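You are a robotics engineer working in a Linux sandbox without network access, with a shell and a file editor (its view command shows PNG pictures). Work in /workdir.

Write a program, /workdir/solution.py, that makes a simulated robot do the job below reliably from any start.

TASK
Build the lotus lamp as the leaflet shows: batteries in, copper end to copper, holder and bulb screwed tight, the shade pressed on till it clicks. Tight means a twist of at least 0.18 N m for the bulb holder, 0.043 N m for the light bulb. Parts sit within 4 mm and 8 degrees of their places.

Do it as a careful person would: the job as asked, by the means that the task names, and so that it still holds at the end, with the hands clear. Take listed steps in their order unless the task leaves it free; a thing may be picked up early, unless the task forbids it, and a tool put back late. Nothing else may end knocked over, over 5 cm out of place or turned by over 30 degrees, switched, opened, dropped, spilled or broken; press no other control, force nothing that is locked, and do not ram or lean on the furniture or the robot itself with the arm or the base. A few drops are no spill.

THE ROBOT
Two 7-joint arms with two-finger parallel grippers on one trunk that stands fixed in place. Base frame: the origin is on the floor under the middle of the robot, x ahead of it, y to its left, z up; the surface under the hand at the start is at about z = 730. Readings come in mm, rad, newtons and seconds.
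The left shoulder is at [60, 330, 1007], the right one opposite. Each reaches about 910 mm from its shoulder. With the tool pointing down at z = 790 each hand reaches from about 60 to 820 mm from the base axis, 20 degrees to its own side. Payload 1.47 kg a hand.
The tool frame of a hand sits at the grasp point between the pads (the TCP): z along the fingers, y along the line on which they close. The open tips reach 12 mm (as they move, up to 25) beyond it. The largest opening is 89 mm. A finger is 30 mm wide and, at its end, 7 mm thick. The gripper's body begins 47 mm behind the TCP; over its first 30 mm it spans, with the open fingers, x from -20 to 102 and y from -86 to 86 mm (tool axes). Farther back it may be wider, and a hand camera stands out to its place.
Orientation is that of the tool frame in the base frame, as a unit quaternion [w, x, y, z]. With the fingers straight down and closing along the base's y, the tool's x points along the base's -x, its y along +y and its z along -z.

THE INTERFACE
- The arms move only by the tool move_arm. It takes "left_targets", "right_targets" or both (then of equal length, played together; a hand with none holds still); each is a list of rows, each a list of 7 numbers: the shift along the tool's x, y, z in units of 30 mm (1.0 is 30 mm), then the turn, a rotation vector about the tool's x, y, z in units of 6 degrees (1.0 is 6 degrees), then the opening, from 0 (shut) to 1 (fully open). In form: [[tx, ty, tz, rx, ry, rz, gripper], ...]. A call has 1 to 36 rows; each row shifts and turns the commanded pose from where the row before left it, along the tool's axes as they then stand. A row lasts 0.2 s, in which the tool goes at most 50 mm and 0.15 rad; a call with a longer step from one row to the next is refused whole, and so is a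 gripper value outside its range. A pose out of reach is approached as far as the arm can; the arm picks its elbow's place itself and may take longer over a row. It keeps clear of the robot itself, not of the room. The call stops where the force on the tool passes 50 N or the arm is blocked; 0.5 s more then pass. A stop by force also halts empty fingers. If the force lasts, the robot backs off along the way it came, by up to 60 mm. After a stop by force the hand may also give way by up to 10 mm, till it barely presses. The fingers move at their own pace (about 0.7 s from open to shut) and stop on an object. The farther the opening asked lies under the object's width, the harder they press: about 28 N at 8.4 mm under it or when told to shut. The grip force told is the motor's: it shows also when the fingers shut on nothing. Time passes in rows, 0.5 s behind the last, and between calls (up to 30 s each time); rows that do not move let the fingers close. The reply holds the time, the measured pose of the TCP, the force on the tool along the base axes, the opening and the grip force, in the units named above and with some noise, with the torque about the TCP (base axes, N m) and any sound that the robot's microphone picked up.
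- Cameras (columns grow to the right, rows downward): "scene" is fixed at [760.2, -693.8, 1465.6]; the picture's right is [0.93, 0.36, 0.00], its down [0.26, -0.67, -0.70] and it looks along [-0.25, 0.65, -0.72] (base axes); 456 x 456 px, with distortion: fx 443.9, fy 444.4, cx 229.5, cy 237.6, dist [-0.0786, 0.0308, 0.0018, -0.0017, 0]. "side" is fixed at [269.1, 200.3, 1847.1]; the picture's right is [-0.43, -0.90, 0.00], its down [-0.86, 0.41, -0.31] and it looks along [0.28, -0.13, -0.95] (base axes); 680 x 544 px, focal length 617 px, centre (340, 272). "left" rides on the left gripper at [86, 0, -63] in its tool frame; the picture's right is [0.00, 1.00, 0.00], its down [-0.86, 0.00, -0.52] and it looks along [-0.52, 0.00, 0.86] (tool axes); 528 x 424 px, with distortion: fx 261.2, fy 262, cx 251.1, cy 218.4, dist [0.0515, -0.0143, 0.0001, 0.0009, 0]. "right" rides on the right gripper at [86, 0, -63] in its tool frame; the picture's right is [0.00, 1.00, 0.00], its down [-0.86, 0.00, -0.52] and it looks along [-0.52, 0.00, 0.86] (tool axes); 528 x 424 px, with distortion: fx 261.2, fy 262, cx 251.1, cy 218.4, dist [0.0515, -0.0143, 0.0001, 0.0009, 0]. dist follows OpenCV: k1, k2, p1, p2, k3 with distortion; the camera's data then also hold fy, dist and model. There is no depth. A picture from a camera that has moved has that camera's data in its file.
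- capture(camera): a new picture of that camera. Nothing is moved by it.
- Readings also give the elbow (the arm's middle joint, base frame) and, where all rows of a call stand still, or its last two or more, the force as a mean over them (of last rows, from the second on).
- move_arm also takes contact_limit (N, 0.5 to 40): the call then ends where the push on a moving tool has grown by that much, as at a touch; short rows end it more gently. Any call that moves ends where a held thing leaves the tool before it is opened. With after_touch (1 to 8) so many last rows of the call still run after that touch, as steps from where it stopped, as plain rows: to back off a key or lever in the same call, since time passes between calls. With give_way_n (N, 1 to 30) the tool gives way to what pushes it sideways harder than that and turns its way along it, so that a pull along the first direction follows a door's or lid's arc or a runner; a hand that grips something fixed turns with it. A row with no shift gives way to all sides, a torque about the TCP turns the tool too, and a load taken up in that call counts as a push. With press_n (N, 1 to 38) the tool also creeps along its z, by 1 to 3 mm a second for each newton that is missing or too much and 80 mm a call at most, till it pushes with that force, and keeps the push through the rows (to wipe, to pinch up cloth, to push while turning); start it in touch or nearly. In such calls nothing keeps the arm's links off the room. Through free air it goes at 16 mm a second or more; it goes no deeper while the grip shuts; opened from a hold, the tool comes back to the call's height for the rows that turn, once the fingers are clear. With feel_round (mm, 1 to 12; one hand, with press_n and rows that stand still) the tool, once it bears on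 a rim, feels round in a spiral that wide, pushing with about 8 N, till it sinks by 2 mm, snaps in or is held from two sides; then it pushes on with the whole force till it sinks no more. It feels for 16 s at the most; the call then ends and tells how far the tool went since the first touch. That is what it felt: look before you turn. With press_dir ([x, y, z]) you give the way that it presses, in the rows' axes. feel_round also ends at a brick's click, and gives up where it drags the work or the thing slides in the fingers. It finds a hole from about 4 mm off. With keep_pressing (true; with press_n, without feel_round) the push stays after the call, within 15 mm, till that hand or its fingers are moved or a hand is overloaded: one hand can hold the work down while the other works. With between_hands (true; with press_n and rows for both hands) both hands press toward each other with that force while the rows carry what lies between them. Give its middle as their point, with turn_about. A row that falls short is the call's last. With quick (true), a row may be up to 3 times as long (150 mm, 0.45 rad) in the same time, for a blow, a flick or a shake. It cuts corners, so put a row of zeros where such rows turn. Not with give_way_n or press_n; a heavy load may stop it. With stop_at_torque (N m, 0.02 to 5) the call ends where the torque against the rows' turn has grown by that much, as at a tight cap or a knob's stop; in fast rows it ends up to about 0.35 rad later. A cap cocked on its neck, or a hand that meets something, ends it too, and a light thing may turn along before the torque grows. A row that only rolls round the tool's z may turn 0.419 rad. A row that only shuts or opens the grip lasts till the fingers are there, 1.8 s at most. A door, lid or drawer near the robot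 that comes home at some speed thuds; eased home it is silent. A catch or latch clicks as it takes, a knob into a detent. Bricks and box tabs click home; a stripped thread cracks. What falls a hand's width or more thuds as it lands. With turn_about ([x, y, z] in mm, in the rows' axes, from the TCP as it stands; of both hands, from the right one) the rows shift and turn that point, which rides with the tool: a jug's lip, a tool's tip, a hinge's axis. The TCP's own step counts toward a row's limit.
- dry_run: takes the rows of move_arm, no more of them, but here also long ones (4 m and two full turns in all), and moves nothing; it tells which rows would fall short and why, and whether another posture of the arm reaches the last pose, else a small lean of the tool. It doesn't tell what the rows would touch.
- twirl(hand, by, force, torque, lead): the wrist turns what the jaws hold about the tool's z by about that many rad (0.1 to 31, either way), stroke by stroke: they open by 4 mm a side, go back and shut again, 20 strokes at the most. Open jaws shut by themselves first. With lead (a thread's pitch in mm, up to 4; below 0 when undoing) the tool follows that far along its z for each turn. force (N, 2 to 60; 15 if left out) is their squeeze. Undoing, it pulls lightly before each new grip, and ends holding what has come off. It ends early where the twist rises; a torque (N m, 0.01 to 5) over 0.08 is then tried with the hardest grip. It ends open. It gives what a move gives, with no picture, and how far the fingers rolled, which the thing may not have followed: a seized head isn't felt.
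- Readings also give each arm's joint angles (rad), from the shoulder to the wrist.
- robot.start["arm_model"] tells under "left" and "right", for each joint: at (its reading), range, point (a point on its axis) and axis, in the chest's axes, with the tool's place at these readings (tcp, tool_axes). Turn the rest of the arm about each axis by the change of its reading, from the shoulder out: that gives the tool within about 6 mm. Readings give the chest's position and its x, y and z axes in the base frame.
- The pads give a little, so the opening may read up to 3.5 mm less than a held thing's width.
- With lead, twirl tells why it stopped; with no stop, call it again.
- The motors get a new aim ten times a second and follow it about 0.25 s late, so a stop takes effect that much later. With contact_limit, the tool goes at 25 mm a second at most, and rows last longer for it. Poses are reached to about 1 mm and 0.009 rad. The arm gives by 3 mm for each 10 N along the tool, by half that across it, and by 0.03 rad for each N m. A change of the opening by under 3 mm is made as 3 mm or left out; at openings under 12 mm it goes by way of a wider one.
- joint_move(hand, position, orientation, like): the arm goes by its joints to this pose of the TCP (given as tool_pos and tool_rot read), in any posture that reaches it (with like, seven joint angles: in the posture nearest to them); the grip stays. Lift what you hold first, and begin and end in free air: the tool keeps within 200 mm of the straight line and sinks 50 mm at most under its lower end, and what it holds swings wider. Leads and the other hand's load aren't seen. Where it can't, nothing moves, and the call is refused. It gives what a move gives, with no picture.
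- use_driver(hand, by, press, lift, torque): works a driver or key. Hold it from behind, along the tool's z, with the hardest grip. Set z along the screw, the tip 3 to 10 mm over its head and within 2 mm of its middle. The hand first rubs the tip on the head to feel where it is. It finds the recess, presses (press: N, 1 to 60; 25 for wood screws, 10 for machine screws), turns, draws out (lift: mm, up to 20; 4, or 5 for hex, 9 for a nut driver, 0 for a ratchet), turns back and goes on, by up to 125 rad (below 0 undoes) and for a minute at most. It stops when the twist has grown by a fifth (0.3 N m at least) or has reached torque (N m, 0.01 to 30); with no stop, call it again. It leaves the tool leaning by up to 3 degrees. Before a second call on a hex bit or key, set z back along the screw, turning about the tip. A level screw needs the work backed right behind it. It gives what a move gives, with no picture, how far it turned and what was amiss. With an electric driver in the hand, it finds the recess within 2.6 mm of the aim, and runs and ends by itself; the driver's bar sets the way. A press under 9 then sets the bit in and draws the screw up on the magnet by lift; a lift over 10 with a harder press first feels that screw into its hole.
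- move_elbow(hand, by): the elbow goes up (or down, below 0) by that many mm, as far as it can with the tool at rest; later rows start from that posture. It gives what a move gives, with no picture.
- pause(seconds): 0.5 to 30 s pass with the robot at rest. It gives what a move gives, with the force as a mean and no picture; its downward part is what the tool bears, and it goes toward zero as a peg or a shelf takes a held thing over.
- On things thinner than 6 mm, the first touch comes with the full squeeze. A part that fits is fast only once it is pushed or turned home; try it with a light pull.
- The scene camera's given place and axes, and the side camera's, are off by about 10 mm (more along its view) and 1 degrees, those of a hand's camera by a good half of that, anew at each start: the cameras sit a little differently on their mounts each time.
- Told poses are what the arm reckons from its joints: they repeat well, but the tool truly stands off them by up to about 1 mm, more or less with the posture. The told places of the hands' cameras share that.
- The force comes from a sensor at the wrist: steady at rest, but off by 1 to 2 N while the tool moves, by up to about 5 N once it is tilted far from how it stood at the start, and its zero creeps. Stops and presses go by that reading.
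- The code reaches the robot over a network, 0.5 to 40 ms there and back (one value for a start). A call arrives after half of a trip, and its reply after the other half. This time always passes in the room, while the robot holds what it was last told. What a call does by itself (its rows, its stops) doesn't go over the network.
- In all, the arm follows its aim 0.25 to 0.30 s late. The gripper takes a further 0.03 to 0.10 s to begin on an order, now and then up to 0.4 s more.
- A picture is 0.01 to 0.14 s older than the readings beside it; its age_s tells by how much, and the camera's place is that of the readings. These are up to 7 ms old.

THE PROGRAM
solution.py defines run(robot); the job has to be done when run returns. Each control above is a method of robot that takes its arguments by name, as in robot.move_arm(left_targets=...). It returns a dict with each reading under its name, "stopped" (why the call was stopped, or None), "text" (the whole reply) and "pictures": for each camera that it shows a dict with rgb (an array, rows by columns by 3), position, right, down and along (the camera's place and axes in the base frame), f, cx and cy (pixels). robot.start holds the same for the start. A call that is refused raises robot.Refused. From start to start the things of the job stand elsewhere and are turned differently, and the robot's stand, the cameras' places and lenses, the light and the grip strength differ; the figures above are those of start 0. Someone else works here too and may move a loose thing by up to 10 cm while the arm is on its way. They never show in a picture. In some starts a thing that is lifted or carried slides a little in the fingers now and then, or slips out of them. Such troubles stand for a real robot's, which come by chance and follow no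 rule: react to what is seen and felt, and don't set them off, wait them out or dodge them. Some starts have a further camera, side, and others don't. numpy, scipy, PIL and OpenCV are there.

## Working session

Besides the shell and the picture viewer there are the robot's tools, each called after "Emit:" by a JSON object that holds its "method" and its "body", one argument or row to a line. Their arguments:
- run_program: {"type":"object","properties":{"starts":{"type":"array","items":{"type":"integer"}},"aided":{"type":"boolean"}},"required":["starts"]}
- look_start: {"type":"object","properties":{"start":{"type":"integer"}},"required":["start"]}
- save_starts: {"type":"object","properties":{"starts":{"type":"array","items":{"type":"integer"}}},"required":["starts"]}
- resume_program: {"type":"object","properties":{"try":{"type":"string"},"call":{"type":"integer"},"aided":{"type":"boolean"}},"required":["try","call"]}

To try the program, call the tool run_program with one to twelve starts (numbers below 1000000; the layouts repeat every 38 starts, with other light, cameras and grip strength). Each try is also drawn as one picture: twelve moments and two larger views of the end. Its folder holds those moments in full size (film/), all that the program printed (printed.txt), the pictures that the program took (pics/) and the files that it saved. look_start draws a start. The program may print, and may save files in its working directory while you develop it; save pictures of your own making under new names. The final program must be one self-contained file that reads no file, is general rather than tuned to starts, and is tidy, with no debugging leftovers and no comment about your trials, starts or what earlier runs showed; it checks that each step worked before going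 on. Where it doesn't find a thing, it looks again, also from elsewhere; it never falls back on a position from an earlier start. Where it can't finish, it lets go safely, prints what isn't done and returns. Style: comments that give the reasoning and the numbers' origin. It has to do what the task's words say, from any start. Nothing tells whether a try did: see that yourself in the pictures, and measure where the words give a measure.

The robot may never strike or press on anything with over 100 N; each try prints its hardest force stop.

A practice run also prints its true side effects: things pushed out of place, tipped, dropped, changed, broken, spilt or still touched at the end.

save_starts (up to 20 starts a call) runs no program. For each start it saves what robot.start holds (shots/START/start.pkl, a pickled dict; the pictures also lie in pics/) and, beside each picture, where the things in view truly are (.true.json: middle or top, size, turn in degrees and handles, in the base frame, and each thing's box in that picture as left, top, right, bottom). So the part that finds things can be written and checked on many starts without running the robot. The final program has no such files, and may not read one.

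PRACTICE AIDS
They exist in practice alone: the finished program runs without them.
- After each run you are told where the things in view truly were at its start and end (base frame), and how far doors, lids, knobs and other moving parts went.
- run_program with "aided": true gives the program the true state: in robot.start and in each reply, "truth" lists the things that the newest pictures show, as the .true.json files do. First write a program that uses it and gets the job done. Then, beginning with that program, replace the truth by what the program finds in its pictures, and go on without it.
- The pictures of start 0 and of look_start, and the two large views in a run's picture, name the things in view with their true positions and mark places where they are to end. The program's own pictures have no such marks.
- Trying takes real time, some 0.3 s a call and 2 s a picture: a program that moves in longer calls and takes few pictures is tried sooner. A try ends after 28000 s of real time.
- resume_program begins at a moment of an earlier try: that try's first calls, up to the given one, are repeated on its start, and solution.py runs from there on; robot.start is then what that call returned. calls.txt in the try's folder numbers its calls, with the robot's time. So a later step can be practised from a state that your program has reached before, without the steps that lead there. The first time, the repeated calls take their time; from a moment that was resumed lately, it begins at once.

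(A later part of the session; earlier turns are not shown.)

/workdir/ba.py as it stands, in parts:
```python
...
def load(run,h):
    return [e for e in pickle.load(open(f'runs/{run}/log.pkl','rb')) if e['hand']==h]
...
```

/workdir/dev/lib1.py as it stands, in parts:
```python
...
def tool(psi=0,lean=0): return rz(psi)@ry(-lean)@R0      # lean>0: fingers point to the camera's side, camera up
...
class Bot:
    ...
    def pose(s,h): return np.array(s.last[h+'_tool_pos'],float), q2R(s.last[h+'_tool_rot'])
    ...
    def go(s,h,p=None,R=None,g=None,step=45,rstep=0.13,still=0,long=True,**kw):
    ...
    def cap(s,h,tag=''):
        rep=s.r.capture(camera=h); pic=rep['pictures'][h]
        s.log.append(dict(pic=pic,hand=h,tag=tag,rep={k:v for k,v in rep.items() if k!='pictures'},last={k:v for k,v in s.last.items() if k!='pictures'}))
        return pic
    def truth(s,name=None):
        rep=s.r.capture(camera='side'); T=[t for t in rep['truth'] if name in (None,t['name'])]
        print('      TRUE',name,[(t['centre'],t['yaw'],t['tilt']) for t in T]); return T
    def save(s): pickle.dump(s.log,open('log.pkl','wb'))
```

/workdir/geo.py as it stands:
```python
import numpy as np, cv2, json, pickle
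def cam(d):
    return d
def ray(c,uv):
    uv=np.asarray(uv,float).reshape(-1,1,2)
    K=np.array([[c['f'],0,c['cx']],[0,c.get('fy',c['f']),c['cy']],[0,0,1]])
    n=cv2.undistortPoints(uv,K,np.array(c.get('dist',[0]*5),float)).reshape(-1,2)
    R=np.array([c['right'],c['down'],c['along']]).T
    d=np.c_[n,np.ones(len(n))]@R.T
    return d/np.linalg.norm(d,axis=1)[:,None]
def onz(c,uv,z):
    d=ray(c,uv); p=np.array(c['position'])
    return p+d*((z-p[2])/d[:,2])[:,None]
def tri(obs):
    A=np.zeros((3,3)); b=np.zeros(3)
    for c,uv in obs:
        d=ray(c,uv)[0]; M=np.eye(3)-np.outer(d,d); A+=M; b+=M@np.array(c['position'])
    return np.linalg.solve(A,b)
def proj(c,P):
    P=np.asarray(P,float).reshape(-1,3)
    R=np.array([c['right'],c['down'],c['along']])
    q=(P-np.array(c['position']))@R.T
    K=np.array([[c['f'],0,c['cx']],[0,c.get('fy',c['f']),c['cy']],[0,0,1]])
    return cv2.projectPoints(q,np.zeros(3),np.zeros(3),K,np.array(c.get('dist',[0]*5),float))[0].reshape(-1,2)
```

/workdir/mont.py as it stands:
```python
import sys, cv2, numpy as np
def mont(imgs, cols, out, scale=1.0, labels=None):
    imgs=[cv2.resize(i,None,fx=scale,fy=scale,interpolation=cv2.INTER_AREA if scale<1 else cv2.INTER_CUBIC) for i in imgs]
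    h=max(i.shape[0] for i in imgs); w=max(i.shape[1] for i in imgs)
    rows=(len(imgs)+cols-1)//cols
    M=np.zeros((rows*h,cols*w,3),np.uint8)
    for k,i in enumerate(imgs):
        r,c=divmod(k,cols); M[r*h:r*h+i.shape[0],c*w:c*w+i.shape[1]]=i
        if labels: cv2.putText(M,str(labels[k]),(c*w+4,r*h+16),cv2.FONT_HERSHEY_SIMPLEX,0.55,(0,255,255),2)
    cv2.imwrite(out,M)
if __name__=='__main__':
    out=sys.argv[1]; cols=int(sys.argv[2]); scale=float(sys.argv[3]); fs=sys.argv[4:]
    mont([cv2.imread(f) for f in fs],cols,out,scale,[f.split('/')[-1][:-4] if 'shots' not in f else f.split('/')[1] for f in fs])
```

View /workdir/tmp/a.png

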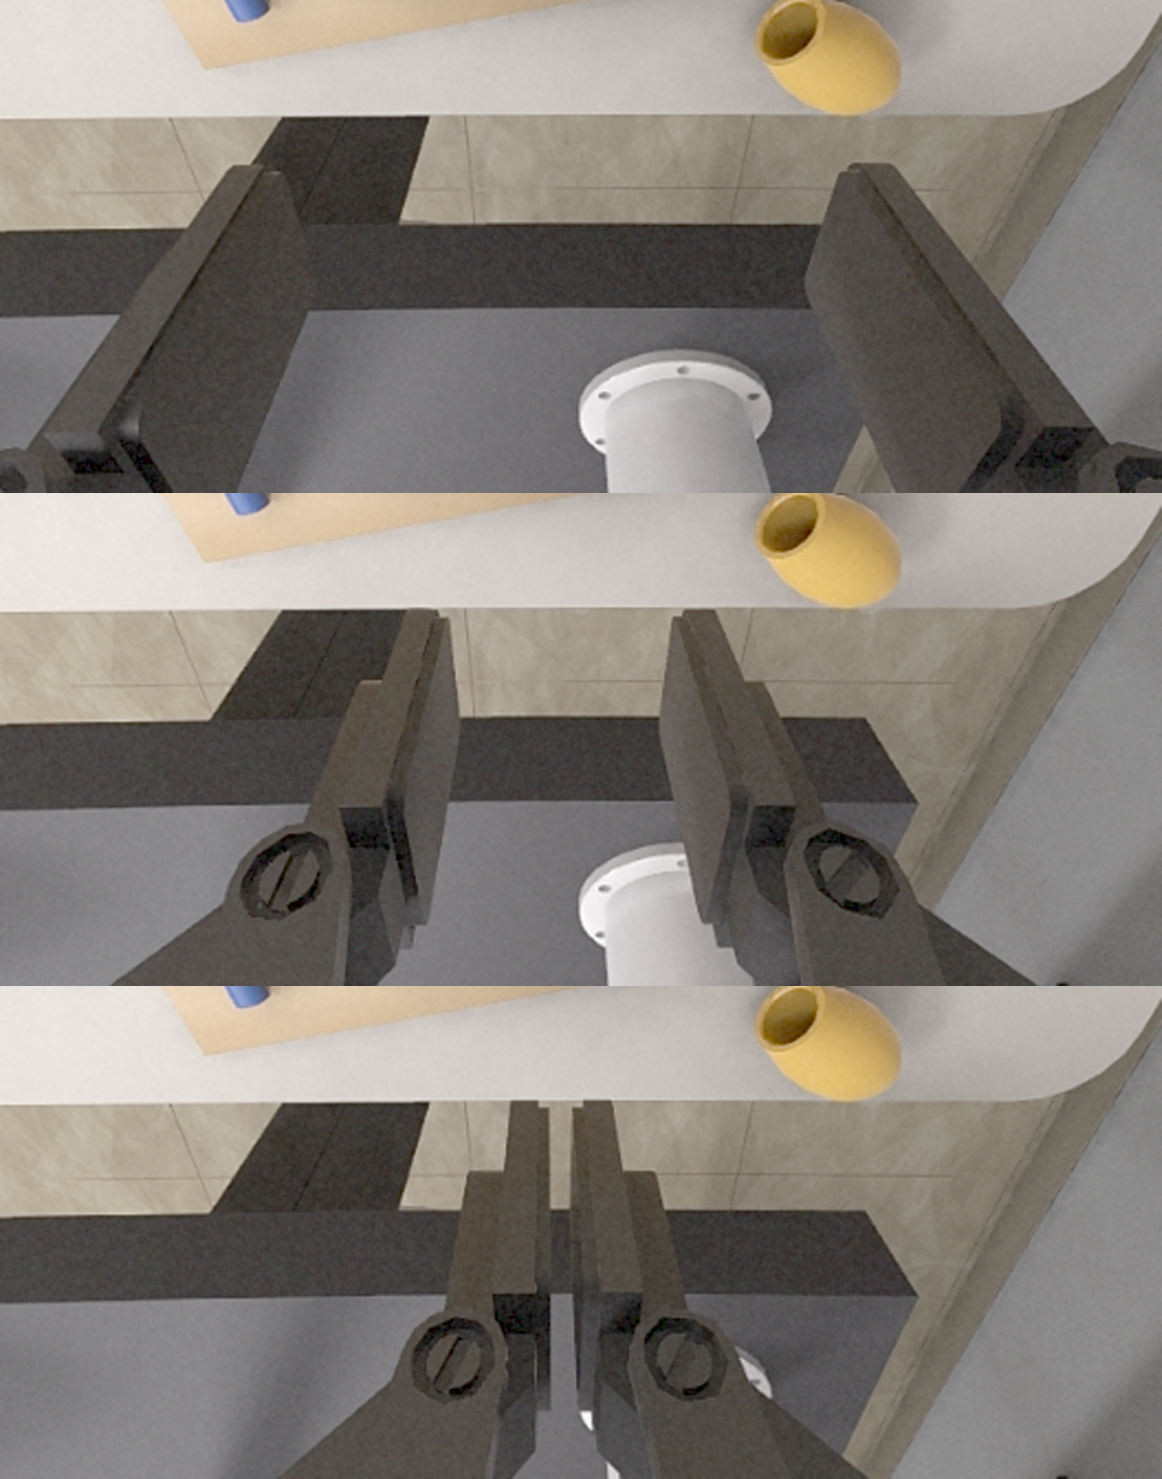

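```bash
cd /workdir; cat > ortho.py <<'EOF'
from geo import *
from mont import mont
from scipy.spatial.transform import Rotation as Rot
def fix(c,x):
    c=dict(c); R=np.array([c['right'],c['down'],c['along']]).T
    c['position']=np.array(c['position'])+R@x[:3]; R=R@Rot.from_rotvec(np.radians(x[3:])).as_matrix()
    c['right'],c['down'],c['along']=R.T; return c
def ld(f,x):
    c=fix(json.load(open(f+'.json')),np.array(x)); c['bgr']=cv2.imread(f+'.png'); return c
def plane(c,o,a,b,half,S,grid=10,gamma=0.7):
    u,v=np.meshgrid(np.arange(-half*S,half*S)/S,np.arange(-half*S,half*S)/S)
    P=np.array(o)+u[...,None]*np.array(a)-v[...,None]*np.array(b)
    uv=proj(c,P.reshape(-1,3)).reshape(*u.shape,2).astype(np.float32)
    w=cv2.remap(c['bgr'],uv[...,0],uv[...,1],cv2.INTER_CUBIC); w=(255*(w/255.)**gamma).astype(np.uint8)
    if grid:
        for k in range(-half//grid*grid,half+1,grid):
            col=(0,0,255) if k==0 else (160,100,0)
            q=int((k+half)*S); o2=w.copy(); cv2.line(o2,(q,0),(q,2000),col,1); cv2.line(o2,(0,q),(2000,q),col,1); w=cv2.addWeighted(w,.5,o2,.5,0)
    return w
X0=[-2.293,4.602,7.982,0.698,0.541,-0.063]
if __name__=='__main__':
    f=lambda n: ld(f'runs/005_start0/pics/{n}_right',X0)
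    ex,ey,ez=np.eye(3)
    ims=[plane(f('040'),[455,-309,747],ex,ey,40,6),plane(f('042'),[340,-368,752],ex,ey,40,6),plane(f('044'),[532,-85,770],ex,ey,40,6),plane(f('033'),[532,-85,756],np.array([-.36,.93,0]),ez,40,6),
     plane(f('037'),[410,-275,746],ex,ey,40,6),plane(f('033'),[384,-119,743],ex,ey,40,6),
     plane(ld('runs/006_start0/pics/027_right',X0),[555,79,756],np.array([np.cos(.4189),np.sin(.4189),0]),np.array([-np.sin(.4189),np.cos(.4189),0]),40,6),
     plane(ld('runs/006_start0/pics/025_right',X0),[555,79,948],np.array([-np.sin(.4189),np.cos(.4189),0]),ez,40,6)]
    mont(ims,4,'tmp/a.png')
EOF
python3 ortho.py
```

```text
(no output)
```

View /workdir/tmp/a.png

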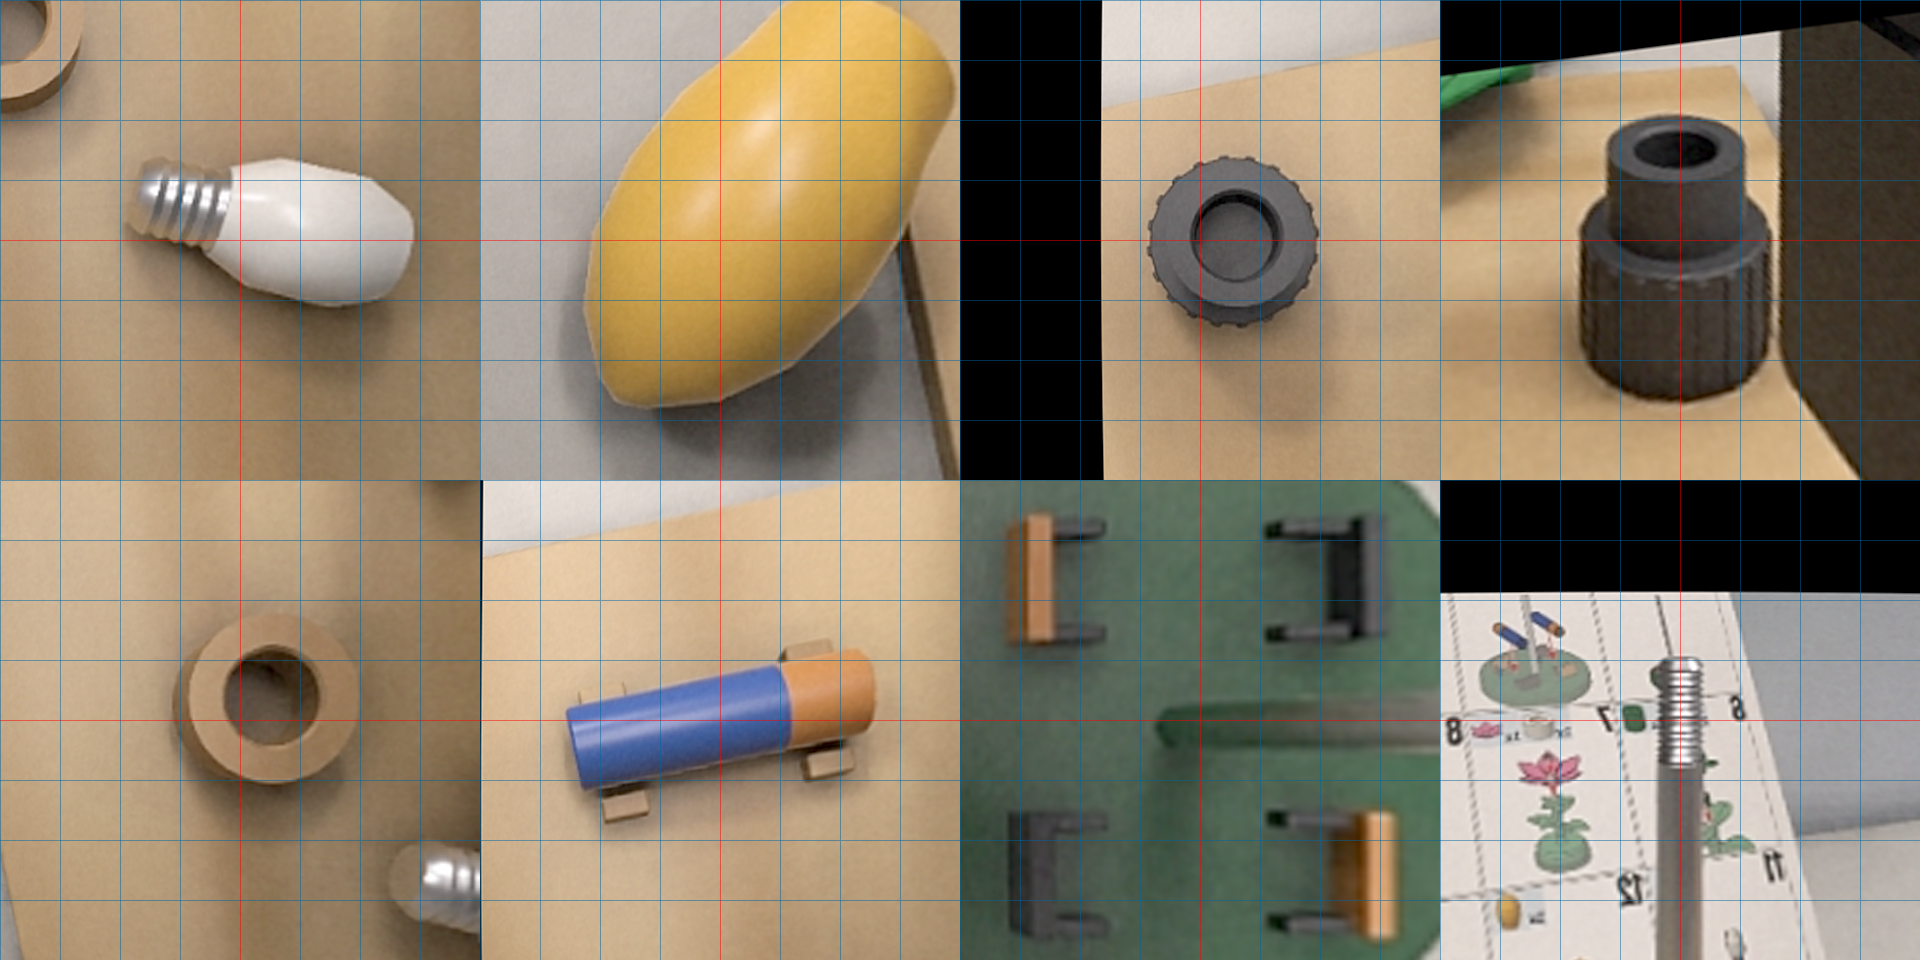

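```bash
cd /workdir; cat >> dev/lib1.py <<'EOF'
import builtins
_f=open('log.txt','a')
def print(*a): builtins.print(*a,file=_f,flush=True)
def dirv(d): return np.array([np.cos(np.radians(d)),np.sin(np.radians(d)),0])
EZ=np.array([0,0,1.])
EOF
cat > dev/e8.py <<'EOF'
def run(robot):
    b=Bot(robot); h='right'
    b.go('left',[400,330,1060]); b.go('left',[400,330,1060],tool(0))
    b.go(h,[400,-250,1030],tool(0))
    F=np.array([555,79,0.])
    for c,psi,side in (((384,-119),12,-1),((397,-182),192,1)):
        R=tool(psi,36); c=np.array([*c,743.])
        corner=c-dirv(psi)*3-EZ*6.2
        p=corner-R@np.array([-15,0,25.])
        b.go(h,p+EZ*100,R,g=28/89); b.go(h,p+EZ*15); b.go(h,p,step=5,contact_limit=5); b.go(h,g=0,still=1)
        inhand=b.pose(h)[1].T@(c-b.pose(h)[0])
        b.go(h,p+EZ*120); b.cap(h)
        R=Rot.from_rotvec(dirv(24)*np.radians(-10*side)).as_matrix()@tool(24,36)
        seat=F+dirv(114)*25*side+EZ*751
        p=seat-R@inhand
        b.go(h,p+EZ*110-dirv(24)*90,R)
        b.go(h,p+EZ*30-dirv(24)*60)
        b.go(h,p+EZ*20); b.cap(h)
        b.go(h,p-EZ*4,step=3,contact_limit=4); b.cap(h); b.truth('battery')
        b.go(h,still=5,press_n=15,press_dir=list(R.T@-EZ)); b.truth('battery')
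        b.go(h,g=18/89,still=2); b.cap(h)
        b.go(h,p+EZ*20); b.go(h,p+EZ*30-dirv(24)*60); b.cap(h); b.truth('battery')
        b.go(h,p+EZ*110-dirv(24)*90)
        b.go(h,[400,-200,900],tool(0))
    b.save()
EOF
cat dev/lib1.py dev/e8.py > solution.py
```

```text
(no output)
```

Emit:
{"method": "run_program", "body": {
  "starts": [0],
  "aided": true
}}

```text
start 0: the program ran to its end; ended at 62 s after 49 calls; force stops 1, the hardest at 50 N; side effects: none; picture: runs/011_start0/film.png
truly, at the start (base frame, mm): lamp foot middle [555.0, 79.0, 844.0], turned 114.0 degrees; battery middle [384.0, -119.0, 743.0], turned -78.0 degrees; battery middle [397.0, -182.0, 743.0], turned -78.0 degrees; foot cover middle [619.0, -357.0, 756.0], turned 93.0 degrees; stem sleeve middle [601.0, -263.0, 744.0], turned 143.0 degrees; leaf pair middle [657.0, -90.0, 743.0], turned 23.0 degrees; stem sleeve middle [452.0, -219.0, 744.0], turned -13.0 degrees; leaf pair middle [667.0, -179.0, 743.0], turned -168.0 degrees; stem sleeve middle [606.0, -17.0, 738.0], turned -177.0 degrees; calyx middle [466.0, 348.0, 743.0], turned 173.0 degrees; large petal tier middle [658.0, 482.0, 752.0], turned -62.0 degrees; spacer middle [508.0, 541.0, 740.0], turned 50.0 degrees; medium petal tier middle [593.0, 257.0, 757.0], turned 151.0 degrees; spacer middle [377.0, 260.0, 740.0], turned -16.0 degrees; small petal tier middle [368.0, 474.0, 758.0], turned -39.0 degrees; stamen crown middle [460.0, 267.0, 741.0], turned -97.0 degrees
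truly, at the end (base frame, mm): lamp foot middle [552.0, 74.0, 844.0], turned 111.0 degrees; battery middle [566.0, 55.0, 758.0], turned -70.0 degrees; battery middle [547.0, 101.0, 758.0], turned 119.0 degrees; foot cover middle [618.0, -356.0, 756.0], turned 93.0 degrees; stem sleeve middle [600.0, -262.0, 744.0], turned 143.0 degrees; leaf pair middle [657.0, -90.0, 743.0], turned 22.0 degrees; stem sleeve middle [452.0, -217.0, 744.0], turned -13.0 degrees; leaf pair middle [667.0, -178.0, 743.0], turned -168.0 degrees; stem sleeve middle [606.0, -17.0, 738.0], turned -177.0 degrees; calyx middle [466.0, 348.0, 743.0], turned 173.0 degrees; large petal tier middle [658.0, 482.0, 752.0], turned -62.0 degrees; spacer middle [508.0, 541.0, 740.0], turned 50.0 degrees; medium petal tier middle [593.0, 257.0, 757.0], turned 151.0 degrees; spacer middle [377.0, 260.0, 740.0], turned -16.0 degrees; small petal tier middle [368.0, 474.0, 758.0], turned -39.0 degrees; stamen crown middle [460.0, 267.0, 741.0], turned -97.0 degrees
```

```bash
cd /workdir; cut -c1-260 runs/011_start0/log.txt; python3 mont.py tmp/b.png 5 0.75 $(ls runs/011_start0/pics/*_right.png | grep -v 000_)
```

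```text
l [ 399.7  329.7 1059.9] e [-0.3 -0.3 -0.1] 0.36 F [-0.2, 0.0, -0.1] T [0.01, -0.03, 0.01] gap 88.8 0.1 j7 -2.56 t 1.4 
l [ 400.1  329.8 1059.3] e [ 0.1 -0.2 -0.7] 0.20 F [0.0, -0.1, 0.1] T [-0.01, 0.01, 0.0] gap 88.8 0.0 j7 0.18 t 7.0 
r [ 400.2 -249.6 1030. ] e [0.2 0.4 0. ] 0.34 F [-0.1, 0.0, 0.2] T [-0.02, -0.02, 0.0] gap 88.8 0.0 j7 0.38 t 12.6 
r [ 378.7 -120.8  866.1] e [ 0.1 -0.6  0.3] 0.23 F [0.1, 0.4, 0.6] T [-0.05, 0.07, -0.04] gap 27.7 0.1 j7 1.36 t 14.5 
r [ 378.9 -121.1  780.5] e [ 0.3 -0.9 -0.3] 0.23 F [0.4, 0.0, 0.6] T [-0.01, 0.1, -0.01] gap 27.7 0.1 j7 1.37 t 15.8 
r [ 378.7 -120.7  765.5] e [ 0.1 -0.5 -0.3] 0.23 F [0.0, 0.2, 0.4] T [-0.03, 0.04, -0.02] gap 27.7 0.0 j7 1.38 t 17.0 
r [ 378.8 -120.7  765.6] e [ 0.2 -0.5 -0.2] 0.23 F [0.3, 0.0, 0.6] T [-0.02, 0.07, 0.0] gap 13.9 27.4 j7 1.38 t 18.2 
r [ 377.8 -120.8  886.1] e [-0.8 -0.6  0.3] 0.12 F [-0.2, 0.0, 0.3] T [-0.01, 0.04, 0.0] gap 13.9 28.3 j7 1.23 t 19.6 
r [480.   13.9 883.3] e [0.1 0.6 0.1] 0.20 F [0.3, 0.6, 0.2] T [-0.09, 0.08, -0.02] gap 13.9 27.6 j7 1.42 t 20.9 
r [507.7  25.3 802.6] e [ 0.4 -0.2 -0.6] 0.24 F [0.2, 0.2, 0.2] T [-0.05, 0.06, 0.0] gap 13.9 28.2 j7 2.00 t 22.1 
r [562.2  49.2 792.7] e [ 0.1 -0.7 -0.5] 0.24 F [0.1, 0.1, 0.2] T [-0.04, 0.04, -0.01] gap 13.9 27.5 j7 1.71 t 23.2 
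r [562.3  49.7 774.3] e [ 0.2 -0.2  5.1] 0.24 F [0.0, 0.3, 1.1] T [-0.07, 0.03, -0.03] gap 13.9 27.4 j7 1.81 t 25.5 ["stopped in row 8 (right hand): the force on the tool changed by as much as was asked; the commanded pose now lies on the row's line, as far al
      TRUE battery [([566.0, 56.0, 752.0], -67.0, 90), ([397.0, -182.0, 743.0], -78.0, 90)]
r [563.4  48.1 776.6] e [ 1.1 -1.6  2.3] 0.27 F [-1.3, -4.0, 5.8] T [-0.1, -0.06, 0.04] gap 13.5 27.8 j7 1.80 t 26.5 ['stops so far: 1, the hardest at 50 N', 'stopped in row 3 (right hand): the force on the tool passed its limit at 50 N (the readings are from 
      TRUE battery [([567.0, 53.0, 758.0], -71.0, 72), ([397.0, -182.0, 743.0], -78.0, 90)]
r [563.4  47.5 776.2] e [ 0.  -0.6 -0.4] 0.13 F [0.6, -1.4, -0.2] T [-0.11, 0.05, -0.01] gap 17.2 0.1 j7 1.80 t 28.3 ['stops so far: 1, the hardest at 50 N']
r [562.7  50.1 790. ] e [ 0.6  0.2 -3.2] 0.38 F [1.9, -3.0, -0.6] T [-0.14, -0.02, -0.03] gap 17.2 0.1 j7 1.73 t 29.1 ['stops so far: 1, the hardest at 50 N']
r [507.   27.2 801.4] e [-0.3  1.7 -1.8] 0.16 F [0.7, 0.1, 0.6] T [-0.06, 0.11, 0.01] gap 17.5 0.1 j7 2.02 t 30.1 ['stops so far: 1, the hardest at 50 N']
      TRUE battery [([566.0, 55.0, 758.0], -70.0, 72), ([397.0, -182.0, 743.0], -78.0, 90)]
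r [478.8  14.1 880.4] e [-1.1  0.8 -2.8] 0.13 F [0.3, 0.2, 0.6] T [-0.06, 0.07, 0.0] gap 17.5 0.1 j7 1.47 t 31.1 ['stops so far: 1, the hardest at 50 N']
r [ 399.  -198.4  897.1] e [-1.   1.6 -2.9] 0.36 F [-0.1, 0.1, 0.4] T [-0.02, -0.02, -0.02] gap 17.5 0.1 j7 0.82 t 33.3 ['stops so far: 1, the hardest at 50 N']
r [ 401.8 -179.1  864. ] e [-0.6  1.7 -1.8] 0.17 F [-0.1, 0.2, 0.1] T [-0.02, -0.04, 0.01] gap 27.7 0.1 j7 -2.20 t 39.3 ['stops so far: 1, the hardest at 50 N']
r [ 401.4 -179.5  777.7] e [-1.   1.3 -3.1] 0.19 F [0.0, 0.1, 0.2] T [-0.02, -0.02, -0.02] gap 27.7 0.0 j7 -2.22 t 40.3 ['stops so far: 1, the hardest at 50 N']
r [ 402.3 -179.3  764.8] e [-0.1  1.5 -1. ] 0.07 F [-0.4, -0.9, 3.5] T [-0.1, -0.01, 0.0] gap 28.1 0.8 j7 -2.22 t 41.5 ['stops so far: 1, the hardest at 50 N']
r [ 402.7 -179.4  765.1] e [ 0.3  1.4 -0.7] 0.07 F [1.0, -0.5, 5.3] T [-0.05, 0.0, 0.0] gap 13.9 28.1 j7 -2.22 t 42.8 ['stops so far: 1, the hardest at 50 N']
r [ 401.8 -180.2  884.2] e [-0.6  0.6 -1.6] 0.07 F [0.1, 0.2, 0.0] T [-0.03, -0.02, 0.01] gap 13.9 28.0 j7 -2.19 t 44.0 ['stops so far: 1, the hardest at 50 N']
r [455.9  66.4 881. ] e [-0.1  1.4 -2. ] 0.30 F [0.1, 0.3, 0.0] T [-0.04, 0.03, -0.02] gap 13.5 27.6 j7 1.48 t 49.6 ['stops so far: 1, the hardest at 50 N']
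r [482.5  78.7 800.3] e [-0.9  1.5 -2.7] 0.16 F [0.3, 0.2, 0.4] T [-0.03, 0.09, -0.01] gap 13.5 28.0 j7 1.62 t 50.7 ['stops so far: 1, the hardest at 50 N']
r [537.7 103.5 791. ] e [-0.5  1.9 -2. ] 0.16 F [-0.1, 0.1, 0.4] T [-0.04, 0.03, -0.02] gap 13.5 27.7 j7 1.49 t 51.7 ['stops so far: 1, the hardest at 50 N']
r [538.2 103.4 785.6] e [-0.   1.8 16.6] 0.15 F [0.3, 0.2, 1.3] T [-0.02, 0.03, -0.01] gap 13.5 27.5 j7 1.50 t 53.1 ['stops so far: 1, the hardest at 50 N', "stopped in row 4 (right hand): the force on the tool changed by as much as was asked; the commanded po
      TRUE battery [([566.0, 55.0, 758.0], -70.0, 72), ([546.0, 103.0, 764.0], 114.0, 90)]
r [538.5 103.3 781. ] e [ 0.3 -0.1 -4.6] 0.74 F [-2.7, -4.7, 14.0] T [-0.08, -0.05, 0.01] gap 13.5 28.0 j7 1.52 t 54.9 ['stops so far: 1, the hardest at 50 N']
      TRUE battery [([566.0, 55.0, 758.0], -70.0, 72), ([547.0, 103.0, 760.0], 116.0, 102)]
r [538.5 103.1 781. ] e [ 0.  -0.2  0. ] 0.00 F [0.1, 0.3, 0.5] T [-0.05, 0.06, -0.02] gap 17.5 0.1 j7 1.53 t 56.6 ['stops so far: 1, the hardest at 50 N']
r [538.1 101.8 784.2] e [-0.1  0.2 -8.8] 1.01 F [0.0, 0.3, 0.2] T [-0.04, 0.03, -0.03] gap 17.5 0.1 j7 1.49 t 57.4 ['stops so far: 1, the hardest at 50 N']
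r [483.   77.  794.4] e [-0.4 -0.2 -8.6] 0.84 F [0.2, 0.3, 0.7] T [-0.05, 0.08, -0.02] gap 17.5 0.1 j7 1.62 t 58.5 ['stops so far: 1, the hardest at 50 N']
      TRUE battery [([566.0, 55.0, 758.0], -70.0, 72), ([547.0, 101.0, 758.0], 119.0, 107)]
r [457.2  65.  875.5] e [ 1.2 -0.  -7.5] 1.01 F [0.1, 0.4, 0.5] T [-0.05, 0.06, -0.04] gap 17.5 0.0 j7 1.48 t 59.6 ['stops so far: 1, the hardest at 50 N']
r [ 401.  -199.8  894. ] e [ 1.   0.2 -6. ] 0.73 F [-0.2, 0.0, 0.6] T [0.0, -0.04, -0.01] gap 17.5 0.1 j7 0.94 t 61.6 ['stops so far: 1, the hardest at 50 N']
```

View /workdir/tmp/b.png

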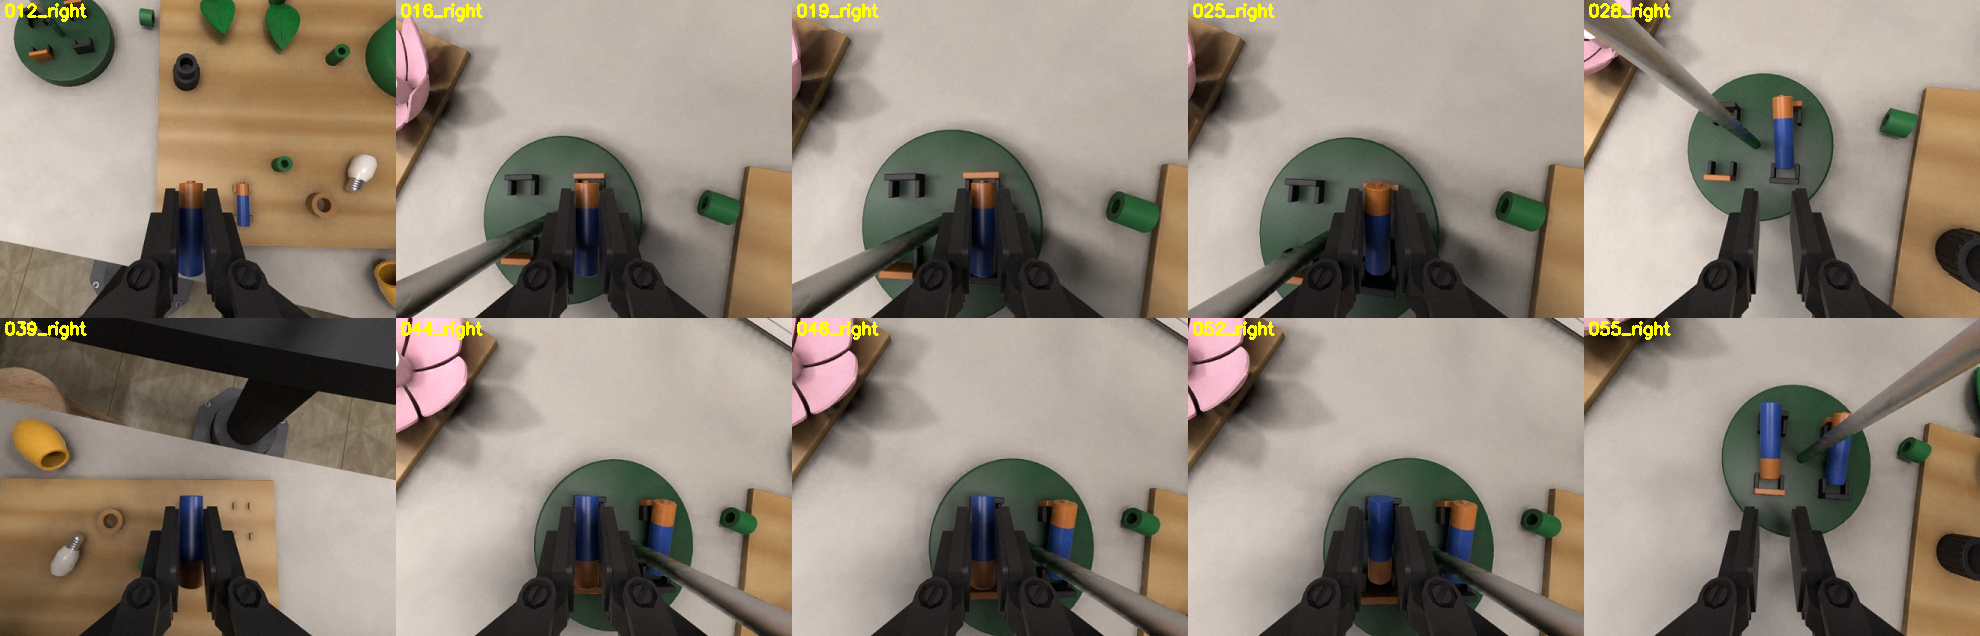

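```bash
cd /workdir; ls; ls dev runs; cat dev/lib1.py
```

```text
ba.py
dev
geo.py
leaf.py
mont.py
ortho.py
pics
runs
shots
solution.py
start0
tab.py
tmp
zoomg.py
dev:
e1.py
e2.py
e3.py
e4.py
e5.py
e6.py
e7.py
e8.py
lib0.py
lib1.py

runs:
003_start5
004_start0
005_start0
006_start0
007_start0
008_start0
009_start0
009_start1
010_start0
010_start3
010_start8
011_start0
import numpy as np, cv2, pickle
from scipy.spatial.transform import Rotation as Rot
np.set_printoptions(precision=2, suppress=True, linewidth=150)
def rz(d): return Rot.from_euler('z',d,degrees=True).as_matrix()
def ry(d): return Rot.from_euler('y',d,degrees=True).as_matrix()
def rx(d): return Rot.from_euler('x',d,degrees=True).as_matrix()
R0=np.diag([1.,-1.,-1.])
def tool(psi=0,lean=0): return rz(psi)@ry(-lean)@R0      # lean>0: fingers point to the camera's side, camera up
def q2R(q): return Rot.from_quat([q[1],q[2],q[3],q[0]]).as_matrix()
def R2q(R):
    q=Rot.from_matrix(R).as_quat(); return [float(q[3]),float(q[0]),float(q[1]),float(q[2])]
CAM=np.array([86.,0,-63])
SH={'left':np.array([60,330,1007.]),'right':np.array([60,-330,1007.])}
def split(R):
    z=R[:,2]; ax=np.cross([0,0,-1.],z); s=np.linalg.norm(ax)
    sw=ax/s*np.arctan2(s,-z[2]) if s>1e-9 else np.zeros(3)
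    x=Rot.from_rotvec(-sw).apply(R[:,0])
    return sw,np.degrees(np.arctan2(x[1],x[0]))
def wrap(a): return (a+180)%360-180
def heading(h,p): d=np.array(p)[:2]-SH[h][:2]; return np.degrees(np.arctan2(d[1],d[0]))
class Bot:
    def __init__(s,robot):
        s.r=robot; s.last=dict(robot.start); s.log=[]; s.verbose=True
        s.grip={h:min(1,s.last[h+'_finger_gap']/88.8) if s.last[h+'_finger_force']<5 else 0. for h in SH}
        s.cmd={h:s.pose(h) for h in SH}
    def upd(s,rep):
        s.last.update(rep); return rep
    def pose(s,h): return np.array(s.last[h+'_tool_pos'],float), q2R(s.last[h+'_tool_rot'])
    def path(s,h,p,R,step,rstep,long=True):
        p0,Ra=s.cmd[h]; p=np.array(p,float)
        w0,a0=split(Ra); w1,a1=split(R)
        j7=np.degrees(s.last[h+'_joint angles'][6])
        ref=heading(h,p0)+(j7 if h=='left' else -j7); a0=ref+wrap(a0-ref)
        ref=heading(h,p); b1=ref+wrap(a1-ref)
        a1=b1 if long else a0+wrap(a1-a0)
        n=max(1,int(np.ceil(max(np.linalg.norm(p-p0)/step,np.hypot(np.linalg.norm(w1-w0),np.radians(a1-a0))/rstep))))
        return [(p0+(p-p0)*t,Rot.from_rotvec(w0+(w1-w0)*t).as_matrix()@rz(a0+(a1-a0)*t)@R0) for t in np.arange(1,n+1)/n]
    def go(s,h,p=None,R=None,g=None,step=45,rstep=0.13,still=0,long=True,**kw):
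        if p is None: p=s.cmd[h][0]
        if R is None: R=s.cmd[h][1]; long=False
        if g is not None: s.grip[h]=g
        P=s.path(h,p,R,step,rstep,long); P+=[P[-1]]*still
        while P:
            rows=[]; pa,Ra=s.cmd[h]
            for pb,Rb in P[:36]:
                rows.append([float(v) for v in [*(Ra.T@(pb-pa)/30),*(np.degrees(Rot.from_matrix(Ra.T@Rb).as_rotvec())/6),s.grip[h]]]); pa,Ra=pb,Rb
            rows=[[0. if abs(v)<1e-7 else v for v in r] for r in rows]
            P=P[36:]
            rep=s.upd(s.r.move_arm(**{h+'_targets':rows},**kw)); s.cmd[h]=(pa,Ra)
            if rep['stopped'] or 'out of reach' in rep['text'] or 'press_n' in kw or 'give_way_n' in kw: s.cmd[h]=s.pose(h); break
        s.show(h,rep,p,R)
        return rep
    def show(s,h,rep,p=None,R=None):
        p1,R1=s.pose(h)
        ex=[l for l in rep['text'].split('\n') if not any(k in l for k in ('tool_','elbow','joint angles','joints allow','chest','finger_','wrist_','clock','mean force'))]
        if s.verbose: print(h[0],p1,'e',(p1-p).round(1) if p is not None else '','%.2f'%np.degrees(Rot.from_matrix(R.T@R1).magnitude()) if R is not None else '','F',rep[h+'_wrist_force'],'T',rep[h+'_wrist_torque'],'gap',rep[h+'_finger_gap'],rep[h+'_finger_force'],'j7 %.2f'%rep[h+'_joint angles'][6],'t',rep['clock'],[e[:150] for e in ex] or '')
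    def call(s,h,name,**kw):
        rep=s.upd(getattr(s.r,name)(hand=h,**kw)); s.cmd[h]=s.pose(h); s.show(h,rep); return rep
    def camto(s,h,c,R,**kw): return s.go(h,np.array(c)-R@CAM,R,**kw)
    def cap(s,h,tag=''):
        rep=s.r.capture(camera=h); pic=rep['pictures'][h]
        s.log.append(dict(pic=pic,hand=h,tag=tag,rep={k:v for k,v in rep.items() if k!='pictures'},last={k:v for k,v in s.last.items() if k!='pictures'}))
        return pic
    def truth(s,name=None):
        rep=s.r.capture(camera='side'); T=[t for t in rep['truth'] if name in (None,t['name'])]
        print('      TRUE',name,[(t['centre'],t['yaw'],t['tilt']) for t in T]); return T
    def save(s): pickle.dump(s.log,open('log.pkl','wb'))
import builtins
_f=open('log.txt','a')
def print(*a): builtins.print(*a,file=_f,flush=True)
def dirv(d): return np.array([np.cos(np.radians(d)),np.sin(np.radians(d)),0])
EZ=np.array([0,0,1.])
```

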